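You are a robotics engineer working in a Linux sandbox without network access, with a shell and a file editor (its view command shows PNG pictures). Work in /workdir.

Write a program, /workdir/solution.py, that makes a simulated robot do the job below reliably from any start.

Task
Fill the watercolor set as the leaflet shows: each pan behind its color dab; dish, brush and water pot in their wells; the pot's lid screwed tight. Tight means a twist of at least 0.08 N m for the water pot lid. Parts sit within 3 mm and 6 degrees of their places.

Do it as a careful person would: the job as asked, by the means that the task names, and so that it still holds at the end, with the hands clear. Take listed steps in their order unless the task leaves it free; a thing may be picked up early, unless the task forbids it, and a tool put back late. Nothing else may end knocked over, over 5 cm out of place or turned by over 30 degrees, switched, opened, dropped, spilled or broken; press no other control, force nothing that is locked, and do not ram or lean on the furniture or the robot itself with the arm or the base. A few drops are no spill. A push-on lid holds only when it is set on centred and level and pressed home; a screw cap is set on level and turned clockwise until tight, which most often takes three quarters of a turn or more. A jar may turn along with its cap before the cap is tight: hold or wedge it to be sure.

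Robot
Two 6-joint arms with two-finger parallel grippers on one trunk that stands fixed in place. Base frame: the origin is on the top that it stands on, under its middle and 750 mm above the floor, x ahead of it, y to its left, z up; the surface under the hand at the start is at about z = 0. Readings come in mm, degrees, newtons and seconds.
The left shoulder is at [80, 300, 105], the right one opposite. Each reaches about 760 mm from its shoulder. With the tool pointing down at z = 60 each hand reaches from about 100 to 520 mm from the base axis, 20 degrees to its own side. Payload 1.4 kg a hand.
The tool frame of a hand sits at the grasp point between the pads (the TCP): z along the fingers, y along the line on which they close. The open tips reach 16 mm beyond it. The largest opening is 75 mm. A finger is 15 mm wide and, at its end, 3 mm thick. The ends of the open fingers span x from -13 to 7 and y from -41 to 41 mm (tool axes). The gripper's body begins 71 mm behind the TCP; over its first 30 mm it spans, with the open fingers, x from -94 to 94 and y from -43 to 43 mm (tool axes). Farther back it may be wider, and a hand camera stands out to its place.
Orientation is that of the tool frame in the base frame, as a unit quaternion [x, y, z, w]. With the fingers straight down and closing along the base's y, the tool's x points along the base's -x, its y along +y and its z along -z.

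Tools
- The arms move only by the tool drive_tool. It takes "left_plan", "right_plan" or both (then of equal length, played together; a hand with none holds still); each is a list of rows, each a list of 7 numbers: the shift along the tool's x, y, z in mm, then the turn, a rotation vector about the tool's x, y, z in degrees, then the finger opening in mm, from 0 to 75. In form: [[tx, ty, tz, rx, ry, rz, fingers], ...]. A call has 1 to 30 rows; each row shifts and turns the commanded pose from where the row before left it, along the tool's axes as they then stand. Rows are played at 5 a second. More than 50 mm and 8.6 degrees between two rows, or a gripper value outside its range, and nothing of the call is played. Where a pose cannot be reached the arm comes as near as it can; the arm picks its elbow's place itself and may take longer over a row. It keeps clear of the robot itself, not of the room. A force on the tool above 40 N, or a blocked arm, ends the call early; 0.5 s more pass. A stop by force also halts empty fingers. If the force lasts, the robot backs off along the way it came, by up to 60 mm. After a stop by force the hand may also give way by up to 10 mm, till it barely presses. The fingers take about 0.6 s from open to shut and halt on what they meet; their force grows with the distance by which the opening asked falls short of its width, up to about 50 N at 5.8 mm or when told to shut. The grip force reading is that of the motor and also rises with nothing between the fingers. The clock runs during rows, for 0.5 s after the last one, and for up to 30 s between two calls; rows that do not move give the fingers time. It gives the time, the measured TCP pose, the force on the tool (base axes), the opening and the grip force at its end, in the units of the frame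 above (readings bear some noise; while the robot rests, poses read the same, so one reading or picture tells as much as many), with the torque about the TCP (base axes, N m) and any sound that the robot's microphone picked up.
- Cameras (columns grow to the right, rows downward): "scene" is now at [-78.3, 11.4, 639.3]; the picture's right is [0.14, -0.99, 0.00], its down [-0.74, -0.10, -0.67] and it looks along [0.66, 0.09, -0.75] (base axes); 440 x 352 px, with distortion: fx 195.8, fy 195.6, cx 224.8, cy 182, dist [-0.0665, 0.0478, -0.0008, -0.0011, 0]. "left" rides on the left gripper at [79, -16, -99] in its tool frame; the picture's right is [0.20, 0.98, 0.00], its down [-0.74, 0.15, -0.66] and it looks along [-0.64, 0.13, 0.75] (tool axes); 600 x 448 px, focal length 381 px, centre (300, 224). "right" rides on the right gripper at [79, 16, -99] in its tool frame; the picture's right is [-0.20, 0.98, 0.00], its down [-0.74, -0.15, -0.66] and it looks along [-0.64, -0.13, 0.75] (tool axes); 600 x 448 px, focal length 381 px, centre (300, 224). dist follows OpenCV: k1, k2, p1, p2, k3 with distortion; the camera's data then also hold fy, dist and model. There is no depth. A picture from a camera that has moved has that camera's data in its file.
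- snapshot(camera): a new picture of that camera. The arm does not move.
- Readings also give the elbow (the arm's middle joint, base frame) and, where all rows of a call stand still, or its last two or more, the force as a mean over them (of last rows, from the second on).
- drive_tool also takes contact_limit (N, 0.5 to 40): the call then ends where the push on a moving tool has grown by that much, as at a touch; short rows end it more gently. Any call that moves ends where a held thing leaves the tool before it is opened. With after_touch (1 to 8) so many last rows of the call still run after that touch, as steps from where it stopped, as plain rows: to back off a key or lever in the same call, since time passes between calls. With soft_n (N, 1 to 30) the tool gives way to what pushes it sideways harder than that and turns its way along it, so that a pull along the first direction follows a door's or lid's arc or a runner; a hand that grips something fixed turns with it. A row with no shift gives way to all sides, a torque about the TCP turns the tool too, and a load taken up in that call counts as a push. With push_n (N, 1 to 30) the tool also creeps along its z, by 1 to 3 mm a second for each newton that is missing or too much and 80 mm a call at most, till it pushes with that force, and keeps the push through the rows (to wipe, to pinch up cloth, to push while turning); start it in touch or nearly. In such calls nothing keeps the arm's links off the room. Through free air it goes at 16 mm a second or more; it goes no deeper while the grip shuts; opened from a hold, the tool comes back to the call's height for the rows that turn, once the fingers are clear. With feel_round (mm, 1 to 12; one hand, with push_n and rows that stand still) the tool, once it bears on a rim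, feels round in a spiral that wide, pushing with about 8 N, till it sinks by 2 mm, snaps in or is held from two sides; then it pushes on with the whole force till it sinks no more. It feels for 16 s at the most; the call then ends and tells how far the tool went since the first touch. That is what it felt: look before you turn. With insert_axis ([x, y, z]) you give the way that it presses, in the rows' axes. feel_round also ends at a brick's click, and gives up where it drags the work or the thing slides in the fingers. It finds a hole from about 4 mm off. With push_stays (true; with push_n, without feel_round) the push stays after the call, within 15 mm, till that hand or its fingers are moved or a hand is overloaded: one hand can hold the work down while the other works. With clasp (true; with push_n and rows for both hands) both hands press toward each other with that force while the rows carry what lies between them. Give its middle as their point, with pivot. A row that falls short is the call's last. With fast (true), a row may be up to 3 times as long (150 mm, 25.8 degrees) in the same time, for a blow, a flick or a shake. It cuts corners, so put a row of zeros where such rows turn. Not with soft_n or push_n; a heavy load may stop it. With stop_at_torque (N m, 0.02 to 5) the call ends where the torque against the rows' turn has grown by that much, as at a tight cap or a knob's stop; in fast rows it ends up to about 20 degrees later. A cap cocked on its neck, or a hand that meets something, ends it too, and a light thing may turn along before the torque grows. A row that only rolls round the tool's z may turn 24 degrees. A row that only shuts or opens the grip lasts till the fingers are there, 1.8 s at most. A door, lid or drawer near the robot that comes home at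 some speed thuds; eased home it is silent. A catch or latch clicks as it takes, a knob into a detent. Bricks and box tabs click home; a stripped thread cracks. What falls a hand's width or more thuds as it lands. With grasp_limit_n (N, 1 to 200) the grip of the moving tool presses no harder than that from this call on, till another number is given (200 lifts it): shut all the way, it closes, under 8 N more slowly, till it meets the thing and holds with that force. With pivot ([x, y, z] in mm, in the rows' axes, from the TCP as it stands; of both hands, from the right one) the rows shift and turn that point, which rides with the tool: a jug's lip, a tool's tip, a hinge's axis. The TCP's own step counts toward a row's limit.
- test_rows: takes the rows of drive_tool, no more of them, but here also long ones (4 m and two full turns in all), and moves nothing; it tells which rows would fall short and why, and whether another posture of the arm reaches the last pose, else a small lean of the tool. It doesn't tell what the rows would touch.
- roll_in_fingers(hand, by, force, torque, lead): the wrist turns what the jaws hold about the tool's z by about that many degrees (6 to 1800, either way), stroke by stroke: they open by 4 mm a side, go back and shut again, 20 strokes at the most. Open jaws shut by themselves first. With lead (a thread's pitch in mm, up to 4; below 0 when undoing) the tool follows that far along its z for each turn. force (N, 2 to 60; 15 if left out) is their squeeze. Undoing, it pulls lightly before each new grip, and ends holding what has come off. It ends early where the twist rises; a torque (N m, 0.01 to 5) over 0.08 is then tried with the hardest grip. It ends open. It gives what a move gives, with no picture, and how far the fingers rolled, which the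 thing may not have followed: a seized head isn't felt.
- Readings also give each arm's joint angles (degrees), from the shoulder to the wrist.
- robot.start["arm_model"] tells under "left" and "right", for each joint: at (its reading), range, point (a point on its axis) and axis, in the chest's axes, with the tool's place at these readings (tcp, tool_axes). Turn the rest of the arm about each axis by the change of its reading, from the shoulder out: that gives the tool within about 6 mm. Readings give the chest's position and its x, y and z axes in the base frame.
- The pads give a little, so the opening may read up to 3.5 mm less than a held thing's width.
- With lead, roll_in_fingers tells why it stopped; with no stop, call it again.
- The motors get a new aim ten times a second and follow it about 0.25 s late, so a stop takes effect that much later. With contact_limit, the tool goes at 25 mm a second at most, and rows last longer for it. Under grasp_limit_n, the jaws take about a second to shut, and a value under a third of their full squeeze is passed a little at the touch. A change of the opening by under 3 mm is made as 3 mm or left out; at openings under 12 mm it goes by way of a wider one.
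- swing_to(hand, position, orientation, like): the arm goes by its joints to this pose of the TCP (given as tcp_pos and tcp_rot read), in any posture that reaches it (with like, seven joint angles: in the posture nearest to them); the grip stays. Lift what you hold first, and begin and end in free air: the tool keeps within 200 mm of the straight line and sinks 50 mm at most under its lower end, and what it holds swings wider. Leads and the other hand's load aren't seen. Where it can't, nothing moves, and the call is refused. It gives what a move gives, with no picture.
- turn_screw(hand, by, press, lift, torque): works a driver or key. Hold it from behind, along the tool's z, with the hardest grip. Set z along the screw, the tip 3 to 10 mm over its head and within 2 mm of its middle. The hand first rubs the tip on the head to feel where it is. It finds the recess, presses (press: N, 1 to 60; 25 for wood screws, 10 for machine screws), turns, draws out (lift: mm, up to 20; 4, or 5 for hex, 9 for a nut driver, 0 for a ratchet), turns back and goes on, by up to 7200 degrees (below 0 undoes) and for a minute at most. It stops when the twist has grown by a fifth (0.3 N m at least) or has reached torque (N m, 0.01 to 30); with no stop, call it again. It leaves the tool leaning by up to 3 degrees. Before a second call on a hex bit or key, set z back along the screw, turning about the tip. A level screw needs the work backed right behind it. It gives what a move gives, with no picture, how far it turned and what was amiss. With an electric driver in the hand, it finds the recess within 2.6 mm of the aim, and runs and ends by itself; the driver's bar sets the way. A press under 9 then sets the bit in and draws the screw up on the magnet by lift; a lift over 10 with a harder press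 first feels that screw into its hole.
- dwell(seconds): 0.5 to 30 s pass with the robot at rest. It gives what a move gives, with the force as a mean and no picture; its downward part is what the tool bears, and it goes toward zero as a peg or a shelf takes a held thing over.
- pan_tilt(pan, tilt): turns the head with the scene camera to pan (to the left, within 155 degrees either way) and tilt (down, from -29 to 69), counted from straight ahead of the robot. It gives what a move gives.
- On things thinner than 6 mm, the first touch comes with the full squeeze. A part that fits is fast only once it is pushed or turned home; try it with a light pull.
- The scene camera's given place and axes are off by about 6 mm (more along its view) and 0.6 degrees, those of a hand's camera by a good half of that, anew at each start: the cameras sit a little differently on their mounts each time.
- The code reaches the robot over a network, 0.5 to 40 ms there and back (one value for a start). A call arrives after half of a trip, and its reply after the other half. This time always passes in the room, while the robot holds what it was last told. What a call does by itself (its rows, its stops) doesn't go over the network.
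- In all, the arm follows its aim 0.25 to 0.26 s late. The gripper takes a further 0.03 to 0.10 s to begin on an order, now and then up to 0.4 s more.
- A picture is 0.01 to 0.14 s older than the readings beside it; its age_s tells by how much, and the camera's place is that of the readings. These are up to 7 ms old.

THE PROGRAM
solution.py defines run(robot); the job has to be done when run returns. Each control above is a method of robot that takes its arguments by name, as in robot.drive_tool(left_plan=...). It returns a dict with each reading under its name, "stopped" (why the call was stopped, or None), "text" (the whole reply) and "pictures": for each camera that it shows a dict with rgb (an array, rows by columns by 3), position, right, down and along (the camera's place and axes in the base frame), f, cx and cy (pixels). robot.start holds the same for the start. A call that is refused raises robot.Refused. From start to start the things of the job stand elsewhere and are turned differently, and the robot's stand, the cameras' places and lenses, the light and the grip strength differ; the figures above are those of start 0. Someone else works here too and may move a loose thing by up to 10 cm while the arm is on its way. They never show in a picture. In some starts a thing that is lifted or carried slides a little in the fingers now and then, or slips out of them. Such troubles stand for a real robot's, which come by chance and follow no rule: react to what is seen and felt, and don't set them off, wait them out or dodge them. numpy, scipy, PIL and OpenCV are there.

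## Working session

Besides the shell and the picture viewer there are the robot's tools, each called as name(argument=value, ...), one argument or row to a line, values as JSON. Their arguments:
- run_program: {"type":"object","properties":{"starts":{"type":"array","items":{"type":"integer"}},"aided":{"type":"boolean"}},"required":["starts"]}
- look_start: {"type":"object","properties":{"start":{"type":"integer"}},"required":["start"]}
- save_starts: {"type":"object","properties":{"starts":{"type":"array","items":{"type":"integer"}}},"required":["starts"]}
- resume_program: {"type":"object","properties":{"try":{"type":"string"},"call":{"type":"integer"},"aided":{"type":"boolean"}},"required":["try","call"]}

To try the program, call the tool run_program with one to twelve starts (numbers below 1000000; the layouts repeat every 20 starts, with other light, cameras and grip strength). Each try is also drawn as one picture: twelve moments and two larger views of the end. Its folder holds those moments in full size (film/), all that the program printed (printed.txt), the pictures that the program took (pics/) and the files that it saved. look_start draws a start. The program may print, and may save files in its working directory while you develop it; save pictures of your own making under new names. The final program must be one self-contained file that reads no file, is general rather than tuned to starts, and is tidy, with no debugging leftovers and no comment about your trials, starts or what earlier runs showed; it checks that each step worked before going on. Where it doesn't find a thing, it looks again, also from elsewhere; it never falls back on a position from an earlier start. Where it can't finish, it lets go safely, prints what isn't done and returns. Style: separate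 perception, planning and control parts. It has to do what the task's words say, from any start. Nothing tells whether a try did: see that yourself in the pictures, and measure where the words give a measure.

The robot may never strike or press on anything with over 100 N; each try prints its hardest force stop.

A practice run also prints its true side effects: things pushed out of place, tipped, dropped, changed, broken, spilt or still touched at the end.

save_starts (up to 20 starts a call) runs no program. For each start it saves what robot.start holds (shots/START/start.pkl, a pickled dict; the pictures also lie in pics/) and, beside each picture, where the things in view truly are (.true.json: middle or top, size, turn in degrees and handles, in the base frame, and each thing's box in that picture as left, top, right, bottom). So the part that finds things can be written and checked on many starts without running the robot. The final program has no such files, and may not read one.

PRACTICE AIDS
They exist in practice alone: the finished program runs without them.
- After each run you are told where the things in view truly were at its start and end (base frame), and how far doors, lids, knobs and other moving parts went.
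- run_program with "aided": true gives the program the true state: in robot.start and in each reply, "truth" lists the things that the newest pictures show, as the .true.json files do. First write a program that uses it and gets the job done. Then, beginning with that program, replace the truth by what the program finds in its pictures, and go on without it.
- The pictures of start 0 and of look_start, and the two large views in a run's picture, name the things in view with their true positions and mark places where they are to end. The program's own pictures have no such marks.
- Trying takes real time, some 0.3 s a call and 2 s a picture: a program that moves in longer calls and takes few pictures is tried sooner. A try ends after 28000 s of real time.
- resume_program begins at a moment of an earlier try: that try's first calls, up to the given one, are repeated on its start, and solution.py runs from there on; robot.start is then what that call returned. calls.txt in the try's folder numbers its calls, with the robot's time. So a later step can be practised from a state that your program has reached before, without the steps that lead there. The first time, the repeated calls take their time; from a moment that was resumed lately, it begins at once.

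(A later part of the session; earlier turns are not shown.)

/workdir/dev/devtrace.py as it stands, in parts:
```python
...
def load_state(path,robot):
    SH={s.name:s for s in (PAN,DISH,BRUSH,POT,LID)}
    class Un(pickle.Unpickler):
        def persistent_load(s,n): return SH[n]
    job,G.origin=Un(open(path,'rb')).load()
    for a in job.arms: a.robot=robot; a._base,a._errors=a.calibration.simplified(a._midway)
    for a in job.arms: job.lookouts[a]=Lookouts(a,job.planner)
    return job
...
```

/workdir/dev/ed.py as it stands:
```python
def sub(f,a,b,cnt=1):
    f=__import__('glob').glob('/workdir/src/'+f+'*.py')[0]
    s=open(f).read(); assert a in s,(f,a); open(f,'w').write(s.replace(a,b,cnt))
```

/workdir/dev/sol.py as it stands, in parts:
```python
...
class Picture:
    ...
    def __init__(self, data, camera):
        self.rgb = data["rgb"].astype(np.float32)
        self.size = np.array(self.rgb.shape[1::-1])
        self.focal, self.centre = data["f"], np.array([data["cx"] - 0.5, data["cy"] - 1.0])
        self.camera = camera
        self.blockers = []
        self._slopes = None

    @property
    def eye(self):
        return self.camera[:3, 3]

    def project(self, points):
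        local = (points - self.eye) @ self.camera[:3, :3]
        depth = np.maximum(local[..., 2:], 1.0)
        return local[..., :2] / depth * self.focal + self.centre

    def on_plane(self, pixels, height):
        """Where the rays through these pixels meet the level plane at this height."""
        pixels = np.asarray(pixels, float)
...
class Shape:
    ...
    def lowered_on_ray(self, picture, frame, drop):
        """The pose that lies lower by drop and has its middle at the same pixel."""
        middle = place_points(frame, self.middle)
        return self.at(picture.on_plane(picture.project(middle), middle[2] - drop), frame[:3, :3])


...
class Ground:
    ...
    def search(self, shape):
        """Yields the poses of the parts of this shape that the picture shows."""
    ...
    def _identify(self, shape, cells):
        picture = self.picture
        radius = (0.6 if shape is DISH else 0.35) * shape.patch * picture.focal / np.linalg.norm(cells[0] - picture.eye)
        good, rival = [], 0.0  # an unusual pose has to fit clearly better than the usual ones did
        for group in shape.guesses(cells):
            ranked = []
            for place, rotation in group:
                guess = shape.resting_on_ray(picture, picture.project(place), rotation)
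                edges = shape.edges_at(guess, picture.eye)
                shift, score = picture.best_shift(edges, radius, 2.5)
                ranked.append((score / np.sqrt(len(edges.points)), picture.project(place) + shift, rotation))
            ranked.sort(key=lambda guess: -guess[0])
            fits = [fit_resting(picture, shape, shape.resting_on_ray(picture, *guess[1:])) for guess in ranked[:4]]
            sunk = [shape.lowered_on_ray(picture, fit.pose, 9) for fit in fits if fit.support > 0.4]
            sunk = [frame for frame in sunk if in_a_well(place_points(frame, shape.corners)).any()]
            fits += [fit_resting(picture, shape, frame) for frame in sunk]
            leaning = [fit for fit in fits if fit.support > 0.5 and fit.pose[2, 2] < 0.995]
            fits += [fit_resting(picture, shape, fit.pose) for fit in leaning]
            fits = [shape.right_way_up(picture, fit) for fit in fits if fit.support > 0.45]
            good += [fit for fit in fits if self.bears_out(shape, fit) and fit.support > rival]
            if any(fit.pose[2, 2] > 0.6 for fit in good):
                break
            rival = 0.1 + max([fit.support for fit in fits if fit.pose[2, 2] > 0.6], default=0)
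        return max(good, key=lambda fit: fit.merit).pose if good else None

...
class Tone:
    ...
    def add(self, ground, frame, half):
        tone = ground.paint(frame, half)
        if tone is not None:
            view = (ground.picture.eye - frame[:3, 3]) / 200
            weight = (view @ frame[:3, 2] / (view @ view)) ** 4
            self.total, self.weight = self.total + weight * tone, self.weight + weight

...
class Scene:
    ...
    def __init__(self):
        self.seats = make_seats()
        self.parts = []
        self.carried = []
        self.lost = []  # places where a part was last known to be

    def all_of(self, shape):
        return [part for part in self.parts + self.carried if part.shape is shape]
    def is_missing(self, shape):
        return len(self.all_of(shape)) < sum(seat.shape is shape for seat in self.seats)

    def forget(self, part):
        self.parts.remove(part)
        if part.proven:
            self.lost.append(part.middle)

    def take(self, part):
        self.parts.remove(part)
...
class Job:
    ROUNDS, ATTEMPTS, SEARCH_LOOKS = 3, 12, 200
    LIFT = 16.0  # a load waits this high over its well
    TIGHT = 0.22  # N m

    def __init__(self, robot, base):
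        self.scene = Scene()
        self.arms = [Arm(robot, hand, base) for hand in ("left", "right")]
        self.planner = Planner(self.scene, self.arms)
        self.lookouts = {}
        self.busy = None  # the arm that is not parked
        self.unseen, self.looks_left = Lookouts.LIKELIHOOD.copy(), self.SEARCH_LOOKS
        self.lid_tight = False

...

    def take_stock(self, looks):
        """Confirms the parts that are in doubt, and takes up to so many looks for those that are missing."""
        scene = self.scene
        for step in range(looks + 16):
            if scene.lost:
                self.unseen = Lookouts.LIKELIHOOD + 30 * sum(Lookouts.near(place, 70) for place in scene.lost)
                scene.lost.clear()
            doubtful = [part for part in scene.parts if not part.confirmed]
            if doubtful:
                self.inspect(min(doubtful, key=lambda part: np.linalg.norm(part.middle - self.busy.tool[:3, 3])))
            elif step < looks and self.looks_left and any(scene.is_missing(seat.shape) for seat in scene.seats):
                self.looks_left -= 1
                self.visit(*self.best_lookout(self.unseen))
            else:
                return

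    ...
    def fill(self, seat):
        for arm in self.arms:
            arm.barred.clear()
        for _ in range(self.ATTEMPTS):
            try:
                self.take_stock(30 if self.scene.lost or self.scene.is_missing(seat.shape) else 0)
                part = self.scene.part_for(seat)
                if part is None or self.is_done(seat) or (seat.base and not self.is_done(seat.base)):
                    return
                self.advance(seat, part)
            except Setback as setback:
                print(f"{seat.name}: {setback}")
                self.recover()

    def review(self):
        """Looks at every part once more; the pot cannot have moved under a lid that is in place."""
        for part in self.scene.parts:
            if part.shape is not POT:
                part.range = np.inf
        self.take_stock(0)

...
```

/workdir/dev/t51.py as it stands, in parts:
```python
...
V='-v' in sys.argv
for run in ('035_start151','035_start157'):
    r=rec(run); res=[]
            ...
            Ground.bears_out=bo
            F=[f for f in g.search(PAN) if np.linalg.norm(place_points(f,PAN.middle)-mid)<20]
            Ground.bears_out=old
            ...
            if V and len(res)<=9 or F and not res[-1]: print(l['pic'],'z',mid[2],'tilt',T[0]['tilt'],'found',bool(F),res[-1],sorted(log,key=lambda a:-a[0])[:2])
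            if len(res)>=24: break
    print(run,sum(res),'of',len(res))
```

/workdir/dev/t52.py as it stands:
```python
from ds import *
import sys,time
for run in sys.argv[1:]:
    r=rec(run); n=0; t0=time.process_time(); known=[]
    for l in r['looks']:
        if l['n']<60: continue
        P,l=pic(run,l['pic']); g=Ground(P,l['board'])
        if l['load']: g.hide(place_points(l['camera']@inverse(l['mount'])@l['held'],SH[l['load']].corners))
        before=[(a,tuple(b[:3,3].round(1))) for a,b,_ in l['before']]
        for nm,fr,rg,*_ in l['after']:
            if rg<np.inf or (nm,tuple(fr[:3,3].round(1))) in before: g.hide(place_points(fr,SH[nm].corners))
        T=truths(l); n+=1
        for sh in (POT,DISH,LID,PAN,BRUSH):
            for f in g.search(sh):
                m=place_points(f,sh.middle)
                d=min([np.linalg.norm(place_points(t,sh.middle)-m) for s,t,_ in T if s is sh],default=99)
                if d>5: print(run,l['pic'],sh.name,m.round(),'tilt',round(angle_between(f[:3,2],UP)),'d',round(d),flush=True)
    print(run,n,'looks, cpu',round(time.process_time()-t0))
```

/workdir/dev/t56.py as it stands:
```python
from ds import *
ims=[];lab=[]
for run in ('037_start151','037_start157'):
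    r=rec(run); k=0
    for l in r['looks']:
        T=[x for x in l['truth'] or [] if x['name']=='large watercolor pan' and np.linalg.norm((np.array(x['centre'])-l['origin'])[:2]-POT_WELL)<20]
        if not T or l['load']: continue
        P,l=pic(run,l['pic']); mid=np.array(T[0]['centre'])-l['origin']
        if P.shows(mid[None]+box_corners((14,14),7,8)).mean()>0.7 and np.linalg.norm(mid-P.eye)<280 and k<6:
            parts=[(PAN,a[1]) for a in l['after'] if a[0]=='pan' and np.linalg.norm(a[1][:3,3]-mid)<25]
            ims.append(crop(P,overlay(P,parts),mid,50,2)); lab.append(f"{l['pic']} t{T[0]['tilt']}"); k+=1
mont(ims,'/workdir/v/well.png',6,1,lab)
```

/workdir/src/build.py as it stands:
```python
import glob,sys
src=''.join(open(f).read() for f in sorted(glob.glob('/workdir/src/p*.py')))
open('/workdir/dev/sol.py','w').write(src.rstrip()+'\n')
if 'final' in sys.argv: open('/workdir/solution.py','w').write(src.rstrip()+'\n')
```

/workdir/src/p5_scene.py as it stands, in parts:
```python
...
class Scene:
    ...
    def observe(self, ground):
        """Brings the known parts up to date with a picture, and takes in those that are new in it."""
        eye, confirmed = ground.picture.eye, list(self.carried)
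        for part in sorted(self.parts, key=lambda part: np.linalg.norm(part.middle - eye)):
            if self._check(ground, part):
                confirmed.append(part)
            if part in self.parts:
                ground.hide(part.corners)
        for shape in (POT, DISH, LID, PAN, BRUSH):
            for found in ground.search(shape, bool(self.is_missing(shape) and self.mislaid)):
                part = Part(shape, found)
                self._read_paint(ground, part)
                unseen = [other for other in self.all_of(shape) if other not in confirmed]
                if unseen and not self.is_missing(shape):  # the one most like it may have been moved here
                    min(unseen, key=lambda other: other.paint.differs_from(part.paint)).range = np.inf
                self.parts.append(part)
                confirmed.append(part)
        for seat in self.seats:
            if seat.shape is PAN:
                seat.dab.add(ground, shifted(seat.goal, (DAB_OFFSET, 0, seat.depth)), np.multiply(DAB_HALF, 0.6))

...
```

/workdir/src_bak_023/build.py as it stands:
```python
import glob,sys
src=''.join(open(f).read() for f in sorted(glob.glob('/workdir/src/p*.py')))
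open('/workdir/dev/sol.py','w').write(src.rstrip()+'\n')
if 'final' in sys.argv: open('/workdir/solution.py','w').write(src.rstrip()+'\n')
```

```bash
cd /workdir/dev; python3 - <<'E'
from ed import sub
sub('p5','ground.search(shape, bool(self.is_missing(shape) and self.mislaid)):','ground.search(shape, self.is_missing(shape)):')
sub('p8','''    def take_stock(self, looks):
        """Confirms the parts that are in doubt, and takes up to so many looks for those that are missing."""
        scene = self.scene
        for step in range(looks + 16):
            if scene.lost:
''','''    def take_stock(self, needed=None):
        """Confirms the parts that are in doubt; searches if one gets lost or one of the needed shape is missing."""
        scene, searching = self.scene, False
        for step in range(self.LOOKS + 16):
            searching = searching or bool(scene.lost) or scene.is_missing(needed)
            if scene.lost:
''')
sub('p8','''            elif step < looks and self.looks_left and any(scene.is_missing(seat.shape) for seat in scene.seats):
''','''            elif (searching and step < self.LOOKS and self.looks_left
                  and any(scene.is_missing(seat.shape) for seat in scene.seats)):
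''')
sub('p8','self.take_stock(30 if self.scene.lost or self.scene.is_missing(seat.shape) else 0)','self.take_stock(seat.shape)')
sub('p8','self.take_stock(0)','self.take_stock()')
sub('p8','''    ROUNDS, ATTEMPTS, SEARCH_LOOKS = 3, 12, 200
''','''    ROUNDS, ATTEMPTS = 3, 12
    LOOKS, ALL_LOOKS = 30, 200  # how many looks one search may take, and all searches together
''')
sub('p8','self.SEARCH_LOOKS','self.ALL_LOOKS')
E
cd ..; python3 src/build.py; awk 'length>120' dev/sol.py; cd dev
sed -i "s/g.search(PAN)/g.search(PAN,True)/; s/for run in ('035_start151','035_start157')/for run in [a for a in sys.argv[1:] if a!='-v']/; s/len(res)>=24/len(res)>=14/" t51.py; sed -i "s/g.search(sh)/g.search(sh,True)/; s/if l\['n'\]<60: continue/if l['n']>130 or l['n']<14: continue/" t52.py
(python3 t52.py 036_start153 034_start154 030_start143 030_start149 034_start142 > /tmp/a.txt 2>&1 &) ; time python3 t51.py 037_start151 037_start157 035_start151 035_start157 | cut -c1-120; sleep 60; cat /tmp/a.txt
```

```text
037_start151 4 of 5
35 z 34.0 tilt 90 found True False [(0.89, 0.86, 46, 63, 90, array([-2.,  5.,  4.]), np.True_), (0.89, 0.88, 49, 63, 90,
36 z 34.0 tilt 90 found True False [(0.88, 0.85, 46, 63, 90, array([-2.,  4.,  4.]), np.True_), (0.88, 0.86, 46, 63, 90,
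037_start157 2 of 4
035_start151 12 of 14
44 z 31.0 tilt 157 found True False [(0.97, 0.96, 37, 63, 155, array([ 0., -1., -0.]), np.True_), (0.97, 0.96, 37, 63, 1
49 z 31.0 tilt 157 found True False [(0.96, 0.91, 34, 63, 157, array([-1.,  0.,  1.]), np.True_), (0.96, 0.91, 34, 63, 1
153 z 31.0 tilt 157 found True False [(0.97, 0.94, 29, 63, 158, array([ 1.,  2., -5.]), np.True_), (0.97, 0.94, 29, 63, 
200 z 31.0 tilt 157 found True False [(0.88, 0.67, 37, 52, 61, array([-1.,  1.,  3.]), np.True_), (0.87, 0.6, 37, 52, 60
035_start157 9 of 14
real	3m59.769s
user	3m53.044s
sys	0m0.493s
```

```bash
sleep 200; cat /tmp/a.txt; pgrep -f t52.py; cd /workdir/dev; grep -n "merit" ../src/*.py
```

```text
036_start153 37 looks, cpu 236
034_start154 15 pan [ 36. -23.  37.] tilt 0 d 169
034_start154 35 looks, cpu 100
030_start143 36 looks, cpu 91
030_start149 7 pan [ 37. -32.  30.] tilt 178 d 160
030_start149 12 pan [ 27. -35.  39.] tilt 94 d 157
11762
../src/p1_edges.py:219:    def merit(self):
../src/p4_shapes.py:203:        best = max(fits, key=lambda other: other.merit)
../src/p4_shapes.py:204:        return best if best.merit > fit.merit + 1 else fit
../src/p4_shapes.py:360:        return max(good, key=lambda fit: fit.merit).pose if good else None
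```

```bash
pkill -f t52.py; cd /workdir/dev; python3 - <<'E'
from ed import sub
sub('p5','ground.search(shape, self.is_missing(shape)):','ground.search(shape, shape in self.mislaid and self.is_missing(shape)):')
sub('p5','''        self.lost = []  # places where a part was last known to be
''','''        self.lost = []  # places where a part was last known to be
        self.mislaid = set()  # the shapes of the parts that have been lost
''')
sub('p5','''            self.lost.append(part.middle)
''','''            self.lost.append(part.middle)
            self.mislaid.add(part.shape)
''')
sub('p4','''            sunk = [shape.lowered_on_ray(picture, fit.pose, 9) for fit in fits if fit.support > 0.4]
''','''            sunk = [shape.lowered_on_ray(picture, fit.pose, 9) for fit in fits if thorough and fit.support > 0.4]
''')
sub('p4','return max(good, key=lambda fit: fit.merit).pose if good else None','return max(good, key=lambda fit: (fit.support - 0.65) * fit.count).pose if good else None')
sub('p4','''        best = max(fits, key=lambda other: other.merit)
        return best if best.merit > fit.merit + 1 else fit
''','''        best = max(fits, key=lambda other: other.merit(0.5))
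        return best if best.merit(0.5) > fit.merit(0.5) + 1 else fit
''')
sub('p4','return max(good, key=lambda fit: (fit.support - 0.65) * fit.count).pose','return max(good, key=lambda fit: fit.merit(0.65 if thorough else 0.5)).pose')
sub('p1','''    @property
    def merit(self):
        return (self.support - 0.5) * self.count
''','''    def merit(self, chance):
        """How many more edge points lie on an edge than the share that may do so by chance."""
        return (self.support - chance) * self.count
''')
E
cd ..; python3 src/build.py; awk 'length>120' dev/sol.py; sed -n '/def _identify/,/def has_tint/p' dev/sol.py; sed -i 's/    for a in job.arms: a.robot=robot;/    job.scene.__dict__.setdefault("mislaid",set())\n&/' dev/devtrace.py
```

```text
    def _identify(self, shape, cells, thorough):
        picture, groups, middle = self.picture, shape.guesses(cells), cells.mean(axis=0)
        if thorough and (np.abs(middle[:2]) < HOLDER_HALF + 20).all():
            groups.append([(middle, rotation) for rotation in shape.wedged])
        radius = (0.6 if shape is DISH else 0.35) * shape.patch * picture.focal / np.linalg.norm(cells[0] - picture.eye)
        good, rival = [], 0.0  # an unusual pose has to fit clearly better than the usual ones did
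        for group in groups:
            ranked = []
            for place, rotation in group:
                guess = shape.resting_on_ray(picture, picture.project(place), rotation)
                edges = shape.edges_at(guess, picture.eye)
                shift, score = picture.best_shift(edges, radius, 2.5)
                ranked.append((score / np.sqrt(len(edges.points)), picture.project(place) + shift, rotation))
            ranked.sort(key=lambda guess: -guess[0])
            fits = [fit_resting(picture, shape, shape.resting_on_ray(picture, *guess[1:]))
                    for guess in ranked[:max(4, len(ranked) // 50)]]
            sunk = [shape.lowered_on_ray(picture, fit.pose, 9) for fit in fits if thorough and fit.support > 0.4]
            sunk = [frame for frame in sunk if in_a_well(place_points(frame, shape.corners)).any()]
            fits += [fit_resting(picture, shape, frame) for frame in sunk]
            leaning = [fit for fit in fits if fit.support > 0.5 and fit.pose[2, 2] < 0.995]
            fits += [fit_resting(picture, shape, fit.pose) for fit in leaning]
            fits = [shape.right_way_up(picture, fit) for fit in fits if fit.support > 0.45]
            good += [fit for fit in fits if self.bears_out(shape, fit) and fit.support > rival]
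            if any(fit.pose[2, 2] > 0.6 for fit in good):
                break
            rival = rival or 0.1 + max([fit.support for fit in fits if fit.pose[2, 2] > 0.6], default=0)
        return max(good, key=lambda fit: fit.merit(0.65 if thorough else 0.5)).pose if good else None

    def bears_out(self, shape, fit, expected=None):
        """Whether a fit is well supported, shows enough of the part and has the part's tint. An unusual pose
        takes more proof, one that was expected less."""
        eye = place_points(inverse(fit.pose), self.picture.eye)
        flat = np.abs(fit.pose[2, :3]).max() > 0.99
        care = 0.0 if fit.pose[2, 2] > 0.99 else 0.04 if flat or shape is POT else 0.1
        sunk = in_a_well(shape.edges_at(fit.pose, self.picture.eye).points)
        least_count = ((0.7 if expected is None else 0.5) + care) * max(np.sum(~sunk), len(sunk) / 2)
        if expected is not None and np.all(np.less(shape.apart(fit.pose, expected), (4, 6))):
            care = care / 2 - 0.06
        if fit.support < 0.7 + care or fit.weakest < 0.38 + care or fit.count < least_count:
            return False
        if shape is PAN and not flat and unit(eye)[2] < 0.4 and not sunk.any():
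            return False
        on_holder = ground_height(*place_points(fit.pose, shape.middle)[:2]) == HOLDER_TOP
        if shape in (PAN, DISH) and on_holder and fit.pose[2, 2] < 0.99 and self.looks_wooden(shape, fit.pose):
            return False
        return self.has_tint(shape, fit.pose)

    def looks_wooden(self, shape, frame):
        """Whether the part's place is hardly paler than the wood around it; a glare makes wood look whitish."""
        inside, widened = (self.covered_by(place_points(frame, shape.corners), rim) & self.shown for rim in (0, 10))
        warmth = self.tones[..., 0] - self.tones[..., 2]
        around = warmth[widened & ~inside]
        return len(around) > 0 and np.sum(warmth[inside] < np.percentile(around, 60) - 0.14) < 0.15 * inside.sum()

    def has_tint(self, shape, frame):
```

run_program(
  starts=[151,157,159],
  aided=true,
)

```text
start 151: the program ran to its end; ended at 991 s after 528 calls; force stops 0; side effects: none; picture: runs/038_start151/film.png
truly, at the start (base frame, mm): large watercolor pan middle [380.0, 440.0, 19.0], turned -68.0 degrees; large watercolor pan middle [300.0, -70.0, 19.0], turned -89.0 degrees; square water pot middle [371.0, -135.0, 33.0], turned -172.0 degrees; large watercolor pan middle [220.0, 310.0, 19.0], turned -99.0 degrees; large watercolor pan middle [380.0, 375.0, 19.0], turned -110.0 degrees; short wash brush middle [409.0, 120.0, 23.0], turned -90.0 degrees; large watercolor pan middle [223.0, -52.0, 19.0], turned 69.0 degrees; large watercolor pan middle [220.0, 375.0, 19.0], turned -94.0 degrees; large watercolor pan middle [380.0, -70.0, 19.0], turned -110.0 degrees; large watercolor pan middle [300.0, 310.0, 19.0], turned -110.0 degrees; small mixing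 dish middle [161.0, -194.0, 16.0], turned -150.0 degrees; large watercolor pan middle [282.0, 389.0, 19.0], turned 19.0 degrees; large watercolor pan middle [380.0, 310.0, 19.0], turned -76.0 degrees; water pot lid middle [333.0, -281.0, 18.0], turned -31.0 degrees; watercolor board middle [305.0, 120.0, 12.0], turned -90.0 degrees; wooden pan holder middle [285.0, 120.0, 21.0], turned -90.0 degrees
truly, at the end (base frame, mm): large watercolor pan middle [380.0, 440.0, 19.0], turned -68.0 degrees; large watercolor pan middle [330.0, 232.0, 31.0], turned -90.0 degrees; large watercolor pan middle [331.0, 174.0, 31.0], turned -90.0 degrees; square water pot middle [371.0, -135.0, 33.0], turned -172.0 degrees; large watercolor pan middle [331.0, 145.0, 31.0], turned -90.0 degrees; large watercolor pan middle [331.0, 116.0, 31.0], turned -90.0 degrees; short wash brush middle [409.0, 120.0, 23.0], turned -90.0 degrees; large watercolor pan middle [331.0, 86.0, 31.0], turned 90.0 degrees; large watercolor pan middle [279.0, 232.0, 31.0], turned -90.0 degrees; large watercolor pan middle [279.0, 203.0, 31.0], turned 90.0 degrees; large watercolor pan middle [279.0, 174.0, 31.0], turned -90.0 degrees; small mixing dish middle [160.0, -194.0, 16.0], turned -150.0 degrees; large watercolor pan middle [282.0, 389.0, 19.0], turned 19.0 degrees; large watercolor pan middle [330.0, 203.0, 31.0], turned 90.0 degrees; water pot lid middle [333.0, -281.0, 18.0], turned -32.0 degrees; wooden pan holder middle [285.0, 120.0, 21.0], turned -90.0 degrees
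pan 1 of the back row: test drop
pan 2 of the back row: test drop
pan 3 of the back row: test drop
pan 3 of the back row: the pan is not as it was seen before
pan 3 of the back row: the pan is not as it was seen before
pan 3 of the back row: the pan is not as it was seen before
pan 4 of the back row: test drop
pan 4 of the back row: the fingers missed the pan
pan 5 of the back row: test drop
pan 5 of the back row: the fingers missed the pan
pan 5 of the back row: the pan is not as it was seen before
pan 5 of the back row: the fingers missed the pan
pan 5 of the back row: the fingers missed the pan
pan 6 of the back row: test drop
pan 1 of the front row: test drop
pan 2 of the front row: test drop
pan 3 of the front row: test drop

start 157: the program ran to its end; ended at 1081 s after 614 calls; force stops 0; side effects: none; picture: runs/038_start157/film.png
truly, at the start (base frame, mm): large watercolor pan middle [380.0, 440.0, 19.0], turned -68.0 degrees; large watercolor pan middle [300.0, -70.0, 19.0], turned -89.0 degrees; square water pot middle [291.0, -200.0, 33.0], turned -147.0 degrees; large watercolor pan middle [220.0, 310.0, 19.0], turned -99.0 degrees; large watercolor pan middle [387.0, 358.0, 19.0], turned 134.0 degrees; short wash brush middle [409.0, 120.0, 23.0], turned -90.0 degrees; large watercolor pan middle [220.0, -70.0, 19.0], turned -95.0 degrees; large watercolor pan middle [220.0, 375.0, 19.0], turned -94.0 degrees; large watercolor pan middle [380.0, -70.0, 19.0], turned -110.0 degrees; large watercolor pan middle [300.0, 310.0, 19.0], turned -110.0 degrees; small mixing dish middle [201.0, -196.0, 20.0], turned 75.0 degrees; large watercolor pan middle [308.0, 358.0, 19.0], turned -132.0 degrees; large watercolor pan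 middle [397.0, 291.0, 19.0], turned -11.0 degrees; water pot lid middle [311.0, -311.0, 18.0], turned -23.0 degrees; watercolor set leaflet middle [572.0, 184.0, 133.0], turned -95.0 degrees; watercolor board middle [305.0, 120.0, 12.0], turned -90.0 degrees
truly, at the end (base frame, mm): large watercolor pan middle [380.0, 440.0, 19.0], turned -68.0 degrees; large watercolor pan middle [331.0, 233.0, 31.0], turned 90.0 degrees; large watercolor pan middle [331.0, 175.0, 31.0], turned -90.0 degrees; square water pot middle [291.0, -200.0, 33.0], turned -147.0 degrees; large watercolor pan middle [331.0, 145.0, 31.0], turned 90.0 degrees; large watercolor pan middle [331.0, 116.0, 31.0], turned 90.0 degrees; short wash brush middle [409.0, 120.0, 23.0], turned -90.0 degrees; large watercolor pan middle [331.0, 87.0, 31.0], turned -90.0 degrees; large watercolor pan middle [279.0, 232.0, 31.0], turned -90.0 degrees; large watercolor pan middle [279.0, 203.0, 31.0], turned -89.0 degrees; large watercolor pan middle [279.0, 174.0, 31.0], turned 90.0 degrees; small mixing dish middle [201.0, -196.0, 20.0], turned 75.0 degrees; large watercolor pan middle [308.0, 358.0, 19.0], turned -132.0 degrees; large watercolor pan middle [331.0, 203.0, 31.0], turned -90.0 degrees; water pot lid middle [311.0, -311.0, 18.0], turned -23.0 degrees; wooden pan holder middle [285.0, 120.0, 21.0], turned -90.0 degrees
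pan 1 of the back row: test drop
pan 2 of the back row: test drop
pan 2 of the back row: the pan is not as it was seen before
pan 3 of the back row: test drop
pan 4 of the back row: test drop
pan 4 of the back row: the fingers missed the pan
pan 4 of the back row: the pan is not as it was seen before
pan 4 of the back row: the pan is not as it was seen before
pan 4 of the back row: the pan is not as it was seen before
pan 4 of the back row: the pan is not as it was seen before
pan 4 of the back row: the pan is not as it was seen before
pan 5 of the back row: test drop
pan 6 of the back row: test drop
pan 1 of the front row: test drop
pan 2 of the front row: test drop
pan 3 of the front row: test drop

start 159: the program ran to its end; ended at 463 s after 241 calls; force stops 0; side effects: none; picture: runs/038_start159/film.png
truly, at the start (base frame, mm): large watercolor pan middle [300.0, -20.0, 19.0], turned -89.0 degrees; square water pot middle [321.0, -86.0, 33.0], turned 13.0 degrees; large watercolor pan middle [220.0, 360.0, 19.0], turned -99.0 degrees; large watercolor pan middle [380.0, 425.0, 19.0], turned -110.0 degrees; short wash brush middle [409.0, 170.0, 23.0], turned -90.0 degrees; large watercolor pan middle [204.0, -9.0, 19.0], turned -122.0 degrees; large watercolor pan middle [220.0, 490.0, 19.0], turned -83.0 degrees; large watercolor pan middle [380.0, -20.0, 19.0], turned -110.0 degrees; large watercolor pan middle [300.0, 360.0, 19.0], turned -110.0 degrees; small mixing dish middle [183.0, -133.0, 20.0], turned 28.0 degrees; large watercolor pan middle [380.0, 360.0, 19.0], turned -76.0 degrees; water pot lid middle [317.0, -234.0, 18.0], turned -24.0 degrees; watercolor board middle [305.0, 170.0, 12.0], turned -90.0 degrees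; wooden pan holder middle [285.0, 170.0, 21.0], turned -90.0 degrees; watercolor set leaflet middle [570.0, 159.0, 133.0], turned -92.0 degrees; napkin middle [562.0, 577.0, 18.0], its own corners [[598.0, 611.0, 1.0], [642.0, 528.0, 1.0], [567.0, 650.0, 1.0], [527.0, 670.0, 1.0]], 22% lying open
truly, at the end (base frame, mm): large watercolor pan middle [369.0, 488.0, 19.0], turned 116.0 degrees; large watercolor pan middle [331.0, 282.0, 31.0], turned 90.0 degrees; large watercolor pan middle [331.0, 224.0, 31.0], turned 90.0 degrees; square water pot middle [321.0, -86.0, 33.0], turned 13.0 degrees; large watercolor pan middle [329.0, 73.0, 33.0], turned 46.0 degrees; large watercolor pan middle [380.0, 425.0, 19.0], turned -110.0 degrees; large watercolor pan middle [204.0, -9.0, 19.0], turned -122.0 degrees; large watercolor pan middle [380.0, -20.0, 19.0], turned -110.0 degrees; large watercolor pan middle [300.0, 360.0, 19.0], turned -110.0 degrees; small mixing dish middle [183.0, -133.0, 20.0], turned 28.0 degrees; large watercolor pan middle [300.0, 425.0, 19.0], turned -102.0 degrees; large watercolor pan middle [331.0, 253.0, 31.0], turned 90.0 degrees; water pot lid middle [317.0, -234.0, 18.0], turned -24.0 degrees; wooden pan holder middle [285.0, 170.0, 21.0], turned -90.0 degrees; watercolor board middle [305.0, 170.0, 12.0], turned -90.0 degrees; watercolor set leaflet middle [570.0, 159.0, 133.0], turned -92.0 degrees
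pan 1 of the back row: test drop
pan 1 of the back row: the fingers missed the pan
pan 2 of the back row: test drop
pan 3 of the back row: test drop
pan 4 of the back row: test drop
FAILED pan 4 of the back row
```

```bash
cd /workdir/dev; head -3 cfg.py; grep -E "TESTDROP|RECOVER|PLAN|STOP|SHORT|new pan|upd pan \[ *[2345][0-9].[0-9] +-(9|10)|GONE|FILL" ../runs/038_start159/log.txt | awk '/FILL pan 4/{f=1} f' | cut -c1-130 | uniq -c -f2 | head -12
sed -i "s/for run in ('037_start151','037_start157')/for run in ('038_start159',)/; s/if not T or l\['load'\]: continue/if not T or l['load'] or l['n']<172: continue/" t56.py; python3 t56.py
```

```text
# practice only: lets go of pans over the holder's wells, to rehearse the recovery
import sol, devtrace
from sol import *
      1 [205   390s] FILL pan 4 of the back row
      1 [205   390s] PLAN pan 4 of the back row: left w32.0 pan [-65.5 190.2  18.9] y171 t0 ERR[-0.5  0.2 -0.1] dy-0.4 tt0 tilt 0->0 rest 
      1 [215   416s] TESTDROP at [  42.2 -100.2   39.4]
      1 [216   418s] RECOVER test drop
      1 [219   422s]      new pan [ 44.7 -97.3  31.7] y123 t123 ERR[ 0.7 -0.3 -1.3] dy-13.1 tt53 rinf
      1 [221   427s]      upd pan [ 46.1 -98.8  29.6] y123 t124 ERR[ 2.1 -1.8 -3.4] dy-13.2 tt53 r207
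      1 [221   427s] PLAN none pan 4 of the back row
      1 [223   431s]      upd pan [ 45.9 -98.7  29.8] y123 t124 ERR[ 1.9 -1.7 -3.2] dy-13.3 tt53 r210
      1 [223   431s] PLAN none pan 4 of the back row
      1 [225   434s]      upd pan [ 45.5 -98.3  30.2] y123 t124 ERR[ 1.5 -1.3 -2.8] dy-13.2 tt53 r210
      1 [225   434s] PLAN none pan 4 of the back row
      1 [227   438s]      upd pan [ 45.6 -98.4  30.2] y123 t124 ERR[ 1.6 -1.4 -2.8] dy-13.1 tt53 r209
```

View /workdir/v/well.png

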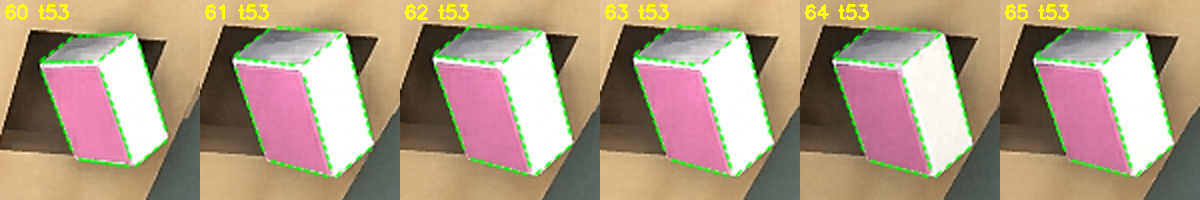

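```bash
cd /workdir; ls; ls dev | head -100; wc -l src/*.py; cat dev/cfg_normal.py; cat dev/wrapper.py
```

```text
dev
pics
runs
shots
solution.py
src
src_bak_023
start0
v
V.pkl
V2.pkl
__pycache__
ba.py
ba2.py
base.py
brush_[0.4,0.45,-0.8].pkl
brush_[0.5,0.55,-0.65].pkl
brushviews.pkl
cfg.py
cfg_body.py
cfg_drop.py
cfg_normal.py
cfg_well.py
cols.pkl
dbg.py
devtrace.py
ds.py
ed.py
ef.py
f1.py
f2.py
face2_024_start118.pkl
face2_025_start60.pkl
face_7614.pkl
face_7621.pkl
fallback_023.py
final_032.py
g1.py
g2.py
ke.py
ke2.py
ke2f.py
ke3.py
ke4.py
kin.py
meas.py
meas2.py
meas3.py
meas4.py
meas5.py
mont.py
pb.py
pb2.py
pb3.py
sm.sh
sol.py
spoil.py
swell_a.pkl
swell_b.pkl
t1.py
t10.py
t11.py
t12.py
t13.py
t14.py
t15.py
t16.py
t17.py
t18.py
t19.py
t2.py
t20.py
t21.py
t22.py
t23.py
t24.py
t25.py
t26.py
t27.py
t28.py
t29.py
t3.py
t30.py
t31.py
t31b.py
t32.py
t33.py
t34.py
t35.py
t36.py
t37.py
t38.py
t39.py
t4.py
t40.py
t41.py
t42.py
t43.py
t44.py
t45.py
t46.py
t47.py
t48.py
t49.py
t5.py
t50.py
t51.py
t52.py
t53.py
     4 src/build.py
   159 src/p0_head.py
   269 src/p1_edges.py
   161 src/p2_kin.py
    98 src/p3_marks.py
   428 src/p4_shapes.py
   215 src/p5_scene.py
   325 src/p6_plan.py
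   181 src/p7_arm.py
   368 src/p8_job.py
  2208 total
import sol
def main(robot): sol.run(robot)
import sys
sys.path.insert(0, '/workdir/dev')
import devtrace
def run(robot):
    devtrace.run(robot)
```

```bash
cd /workdir; cat src/p8*.py
```

```text
# ======================================================================================
# Control: the job
# ======================================================================================

class Job:
    ROUNDS, ATTEMPTS = 3, 12
    LOOKS, ALL_LOOKS = 30, 200  # how many looks one search may take, and all searches together
    LIFT = 16.0  # a load waits this high over its well
    TIGHT = 0.22  # N m

    def __init__(self, robot, base):
        self.scene = Scene()
        self.arms = [Arm(robot, hand, base) for hand in ("left", "right")]
        self.planner = Planner(self.scene, self.arms)
        self.lookouts = {}
        self.busy = None  # the arm that is not parked
        self.unseen, self.looks_left = Lookouts.LIKELIHOOD.copy(), self.ALL_LOOKS
        self.lid_tight = False

    # ---- moving and looking

    def park(self):
        if self.busy:
            self.travel(self.busy, self.busy.parking, Lookouts.GAP)

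    def travel(self, arm, tool, opening=None):
        if arm is not self.busy:
            self.park()
            self.busy = arm
        route = self.planner.route(arm, tool, opening or arm.gap)
        if not arm.follow(route, opening):
            arm.barred.append(tool)
            raise Setback(f"the {arm.hand} arm was stopped on its way")
        arm.settle(route[-1], 6.0, 3.0)

    def look(self, arm):
        picture, usable = arm.picture(self.scene.solids(1.5))
        if not usable:
            return
        ground = Ground(picture, arm.board_color)
        arm.board_color = ground.board_color
        if arm.load:
            arm.measure_load(picture)
            ground.hide(place_points(picture.camera @ inverse(arm.mount) @ arm.held, arm.load.shape.corners))
        self.scene.observe(ground)

    def visit(self, arm, index):
        lookouts = self.lookouts[arm]
        self.unseen[lookouts.shows[index]] *= 0.05
        try:
            self.travel(arm, lookouts.tools[index], Lookouts.GAP)
        except Setback as setback:
            print(f"looking around: {setback}")
        self.look(self.busy)

    def prepare(self):
        """Draws both hands back, then calibrates each arm on views of the holder from several sides."""
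        for arm in self.arms:
            arm.follow(arm.within_reach([shifted(arm.tool, -100 * X_AXIS)]))
            arm.calibrate_mount()
            arm.follow(self.planner.route(arm, arm.parking, arm.gap))
        for arm in self.arms:
            self.lookouts[arm] = Lookouts(arm, self.planner)
            for index in self.lookouts[arm].around_holder(10):
                self.visit(arm, index)
                if arm.fixes >= 5:
                    break
            self.lookouts[arm] = Lookouts(arm, self.planner)

    def take_stock(self, needed=None):
        """Confirms the parts that are in doubt; searches if one gets lost or one of the needed shape is missing."""
        scene, searching = self.scene, False
        for step in range(self.LOOKS + 16):
            searching = searching or bool(scene.lost) or scene.is_missing(needed)
            if scene.lost:
                self.unseen = Lookouts.LIKELIHOOD + 30 * sum(Lookouts.near(place, 70) for place in scene.lost)
                scene.lost.clear()
            doubtful = [part for part in scene.parts if not part.confirmed]
            if doubtful:
                self.inspect(min(doubtful, key=lambda part: np.linalg.norm(part.middle - self.busy.tool[:3, 3])))
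            elif (searching and step < self.LOOKS and self.looks_left
                  and any(scene.is_missing(seat.shape) for seat in scene.seats)):
                self.looks_left -= 1
                self.visit(*self.best_lookout(self.unseen))
            else:
                return

    def best_lookout(self, weights, tried=()):
        """The arm and the lookout that show most of these weights, unlike those tried."""
        worths = [self.lookouts[arm].worths(weights, [index for other, index in tried if other is arm])
                  * (1 if arm is self.busy else 0.6) for arm in self.arms]
        side = np.argmax([worth.max() for worth in worths])
        return self.arms[side], worths[side].argmax()

    def inspect(self, part):
        """Makes sure of a part's pose with a close look, or else forgets the part."""
        tried = []
        for _ in range(3):
            weights = Lookouts.near(part.middle, 45 if part.shape is BRUSH else 20)
            for other in self.scene.parts:
                weights += 0.15 * Lookouts.near(other.middle, 20) * (not other.confirmed)
            tried.append(self.best_lookout(weights, tried))
            self.visit(*tried[-1])
            if part.confirmed or part not in self.scene.parts:
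                return
        self.scene.forget(part)

    # ---- handling

    def pick(self, part, seat, move):
        arm, shape = move.arm, part.shape
        opening = self.planner.widest_opening(arm, move.start @ move.grip, part, move.width, 25)
        self.travel(arm, Planner.hover(move.start @ move.grip), opening)
        part.range = np.inf
        self.look(arm)
        if (part not in self.scene.parts or not part.confirmed or self.scene.seat_for(part) is not seat
                or np.any(np.greater(shape.apart(part.pose, move.start), 8))):
            raise Setback(f"the {shape.name} is not as it was seen before")
        start = shape.nearest_turn(part.pose, move.start)
        tool = start @ move.grip
        part.range = np.inf
        arm.settle(tool @ pose(-UP * (shape.height - shape.grip_height + 10)), 2.0, 1.5)
        arm.settle(tool, contact_limit=12)
        arrived = apart(arm.tool, tool)[0] < max(4.0, 0.4 * shape.height)
        if arrived:
            arm.grip(shape.grip_force)
        if not (arrived and -4.5 < arm.gap - move.width < 2.5):
            arm.drive([], opening)
            arm.follow([Planner.hover(tool)])
            arm.barred.append(tool)
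            raise Setback(f"the fingers missed the {shape.name}")
        twist = twist_between(inverse(move.grip), inverse(arm.tool) @ start)
        arm.load, arm.held = part, nudged(inverse(move.grip), twist * (1, 0, 1, 0, 1, 0))
        self.scene.take(part)
        if not arm.follow([shifted(tool, UP * 25)]):
            raise Setback(f"the {shape.name} could not be lifted")

    def carry(self, arm, frame):
        """Brings the load to this pose and sees there how it lies in the fingers."""
        self.travel(arm, frame @ inverse(arm.held))
        self.look(arm)

    def insert(self, arm, seat, target):
        """Feels the load into its seat, and tries another corner if it hangs on the rim."""
        tried = []
        while ways := [signs for signs in self.planner.ways_in(arm, seat, target) if signs not in tried]:
            tried.append(ways[0])
            arm.ease_load(self.planner.entry(seat, target, ways[0]))
            self.look(arm)
            distance, angle = seat.shape.apart(arm.load_pose, target)
            if distance < 2.0 and angle < 3.5:
                return
            arm.follow([shifted(arm.tool, UP * (seat.depth + 5))])
            self.carry(arm, shifted(target, UP * (seat.depth + self.LIFT)))
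        raise Setback(f"the {seat.shape.name} does not go in")

    def cap(self, arm, target):
        """Sets the lid level on the neck, which leaves it 1 mm of play, and rubs it round if it hangs on the rim."""
        def miss():
            return twist_between(target, arm.load_pose)

        down = shifted(target, UP * -1.5)
        circle = [shifted(target, turn((0, 0, angle)) @ (4, 0, 0)) for angle in range(0, 420, 45)]
        for _ in range(4):
            for _ in range(3):
                arm.settle(shifted(target, UP * 5.5) @ inverse(arm.held), 0.6)
                self.look(arm)
                if np.hypot(*miss()[:2]) < 0.8 and np.hypot(*miss()[3:5]) < 1.5:
                    break
            for way in ([down], circle + [down]):
                arm.follow(way @ inverse(arm.held), step=2.0)
                self.look(arm)
                if miss()[2] < 1.2 and np.hypot(*miss()[3:5]) < 4:
                    return

    def lay(self, arm, target):
        """Brings the load over a free spot and lowers it there."""
        self.carry(arm, shifted(target, UP * self.LIFT))
        tool = target @ inverse(arm.held)
        for height in (5, 0):
            arm.settle(shifted(tool, UP * height), contact_limit=12)

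    def let_go(self, arm, expected):
        """Opens the fingers, takes the hand off the load and looks at what it has left."""
        part = arm.load
        arm.drive([], self.planner.widest_opening(arm, arm.tool, part, arm.load_width(), 13))
        arm.load = None
        self.scene.put(part, expected)
        self.draw_back(arm)

    def draw_back(self, arm):
        lifted = shifted(arm.tool, UP * 12)
        arm.follow(arm.within_reach([lifted, lifted @ pose(UP * (12 - Planner.HOVER))]))
        arm.drive([], arm.opening + 15)
        self.look(arm)

    def transfer(self, part, seat, move):
        arm, target = move.arm, move.target
        self.pick(part, seat, move)
        if move.rest is not None:
            self.lay(arm, target)
        else:
            self.carry(arm, shifted(target, UP * (seat.depth - seat.travel + self.LIFT)))
            if seat.shape is BRUSH:
                arm.ease_load(self.planner.brush_entry(target))
            elif seat.shape is LID:
                self.cap(arm, target)
            else:
                self.insert(arm, seat, target)
        self.let_go(arm, target if move.rest is None else move.rest)

    def set_aside(self, arm):
        """Puts the load on a free spot of the board, or else down to where it is."""
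        spot = self.planner.spot_for_load(arm)
        if spot is None:
            spot = arm.load_pose
            spot[2, 3] -= max(min(z - ground_height(x, y) for x, y, z in place_points(spot, arm.load.shape.corners)), 0)
        arm.follow(arm.within_reach([shifted(arm.tool, UP * 15)]))
        self.lay(arm, spot)
        self.let_go(arm, arm.load_pose)

    def screw(self, lid, seat):
        """Turns the lid clockwise, stroke by stroke, until it resists twice in a row; the well holds the pot."""
        arm, yaws = max(((arm, self.planner.stroke(arm, seat)) for arm in self.arms),
                        key=lambda option: len(option[1]) + 4 * (option[0] is self.busy))
        if len(yaws) < 5:
            raise Setback("no hand can turn the lid")
        self.travel(arm, Planner.lid_grip(seat, yaws[0], seat.travel + 20), Planner.LID_OPENING)
        self.look(arm)
        if lid not in self.scene.parts or not seat.bears(lid.pose):
            raise Setback("the lid is not on the pot")
        lid.pose, lid.range = shifted(seat.goal, UP * np.clip(lid.pose[2, 3] - seat.goal[2, 3], 0, seat.travel)), np.inf
        span = yaws[0] - yaws[-1]
        if self.lid_tight:  # tight, yet not down: it is cocked and has to be undone first
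            for _ in range(1 + 500 // span):
                self.turn_lid(arm, lid, seat, yaws[::-1], 4 * self.TIGHT)
        self.lid_tight = resisted = False
        for _ in range(1200 // span):
            before = resisted
            turned, resisted = self.turn_lid(arm, lid, seat, yaws, self.TIGHT)
            if before and resisted and turned < 30:
                self.lid_tight = True
                break
        self.draw_back(arm)

    @staticmethod
    def turn_lid(arm, lid, seat, yaws, torque):
        """One stroke through these yaws; tells how far it went clockwise, and whether this torque ended it."""
        height = lid.pose[2, 3] - seat.goal[2, 3]
        way_back = np.linspace(np.clip(arm.yaw, min(yaws), max(yaws)), yaws[0], 12)
        arm.follow([Planner.lid_grip(seat, yaw, height) for yaw in way_back], Planner.LID_OPENING)
        arm.settle(Planner.lid_grip(seat, yaws[0], height), 1.5, 1.5)
        arm.grip(LID.grip_force)
        held = abs(arm.gap - 2 * LID.half[1]) < 4
        heights = np.clip(height - (yaws[0] - np.array(yaws)) * LID_LEAD / 360, 0, seat.travel) - 1.5
        stroke = [Planner.lid_grip(seat, *step) for step in zip(yaws, heights)]
        try:
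            free = held and arm.follow(stroke, stop_at_torque=torque)
        finally:
            arm.drive([], Planner.LID_OPENING)
        if not held:
            raise Setback("the fingers missed the lid")
        turned = yaws[0] - arm.yaw
        lid.pose = shifted(seat.goal, UP * np.clip(height - turned * LID_LEAD / 360, 0, seat.travel))
        return turned, not free

    def recover(self):
        """Frees the hand after a setback: sets its load aside, or notes where it was lost."""
        for arm in self.arms:
            for _ in range(3):
                try:
                    if arm.has_load():
                        self.set_aside(arm)
                except Setback as setback:
                    print(f"freeing the hand: {setback}")
            if arm.load:
                self.give_up_load(arm)

    def give_up_load(self, arm):
        """Opens the fingers where they are; the load has to be found again."""
        arm.drive([], arm.load_width() + Planner.PICK_SLACK)
        self.scene.put(arm.load, arm.load_pose)
        self.scene.forget(arm.load)
        arm.load = None

    # ---- the order of work

    def is_done(self, seat):
        return self.scene.is_filled(seat) and (seat.shape is not LID or self.lid_tight)

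    def undone(self):
        return [seat for seat in self.scene.seats if not self.is_done(seat)]

    def advance(self, seat, part):
        """Takes the next step toward having this part in its seat."""
        if seat.shape is LID and seat.bears(part.pose):
            return self.screw(part, seat)
        self.lid_tight &= seat.shape is not LID
        intruder = self.scene.in_the_way(seat, part)
        if intruder:
            part, seat = intruder, self.scene.seat_for(intruder)
        move = self.planner.move(part, seat, self.busy)
        if move is None:
            part.range = np.inf
            for arm in self.arms:
                arm.barred.clear()
        elif intruder:
            self.pick(part, seat, move)
            self.set_aside(move.arm)
        else:
            self.transfer(part, seat, move)

    def fill(self, seat):
        for arm in self.arms:
            arm.barred.clear()
        for _ in range(self.ATTEMPTS):
            try:
                self.take_stock(seat.shape)
                part = self.scene.part_for(seat)
                if part is None or self.is_done(seat) or (seat.base and not self.is_done(seat.base)):
                    return
                self.advance(seat, part)
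            except Setback as setback:
                print(f"{seat.name}: {setback}")
                self.recover()

    def review(self):
        """Looks at every part once more; the pot cannot have moved under a lid that is in place."""
        for part in self.scene.parts:
            if part.shape is not POT:
                part.range = np.inf
        self.take_stock()

    def work(self):
        self.prepare()
        for _ in range(self.ROUNDS):
            for seat in self.undone():
                self.fill(seat)
            self.review()
            if not self.undone():
                break
        self.park()


def survey(robot):
    """The set frame in the base frame, or None if the head doesn't see the holder whichever way it looks."""
    holder = find_holder(robot.start["pictures"]["scene"])
    for pan, tilt in ((0, 55), (25, 55), (-25, 55), (0, 40), (50, 55), (-50, 55)):
        if holder is None:
            robot.pan_tilt(pan=pan, tilt=tilt)
            holder = find_holder(robot.snapshot(camera="scene")["pictures"]["scene"])
    return holder


def run(robot):
    holder = survey(robot)
    if holder is None:
        print("Not done: the holder was not found.")
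        return
    job = Job(robot, inverse(holder))
    try:
        job.work()
    except (Setback, robot.Refused) as trouble:
        print(f"Stopped: {trouble}")
        job.recover()
    names = [seat.name for seat in job.undone()]
    print(f"Not done: {', '.join(names)}." if names else "The set is filled and the lid is tight.")
```

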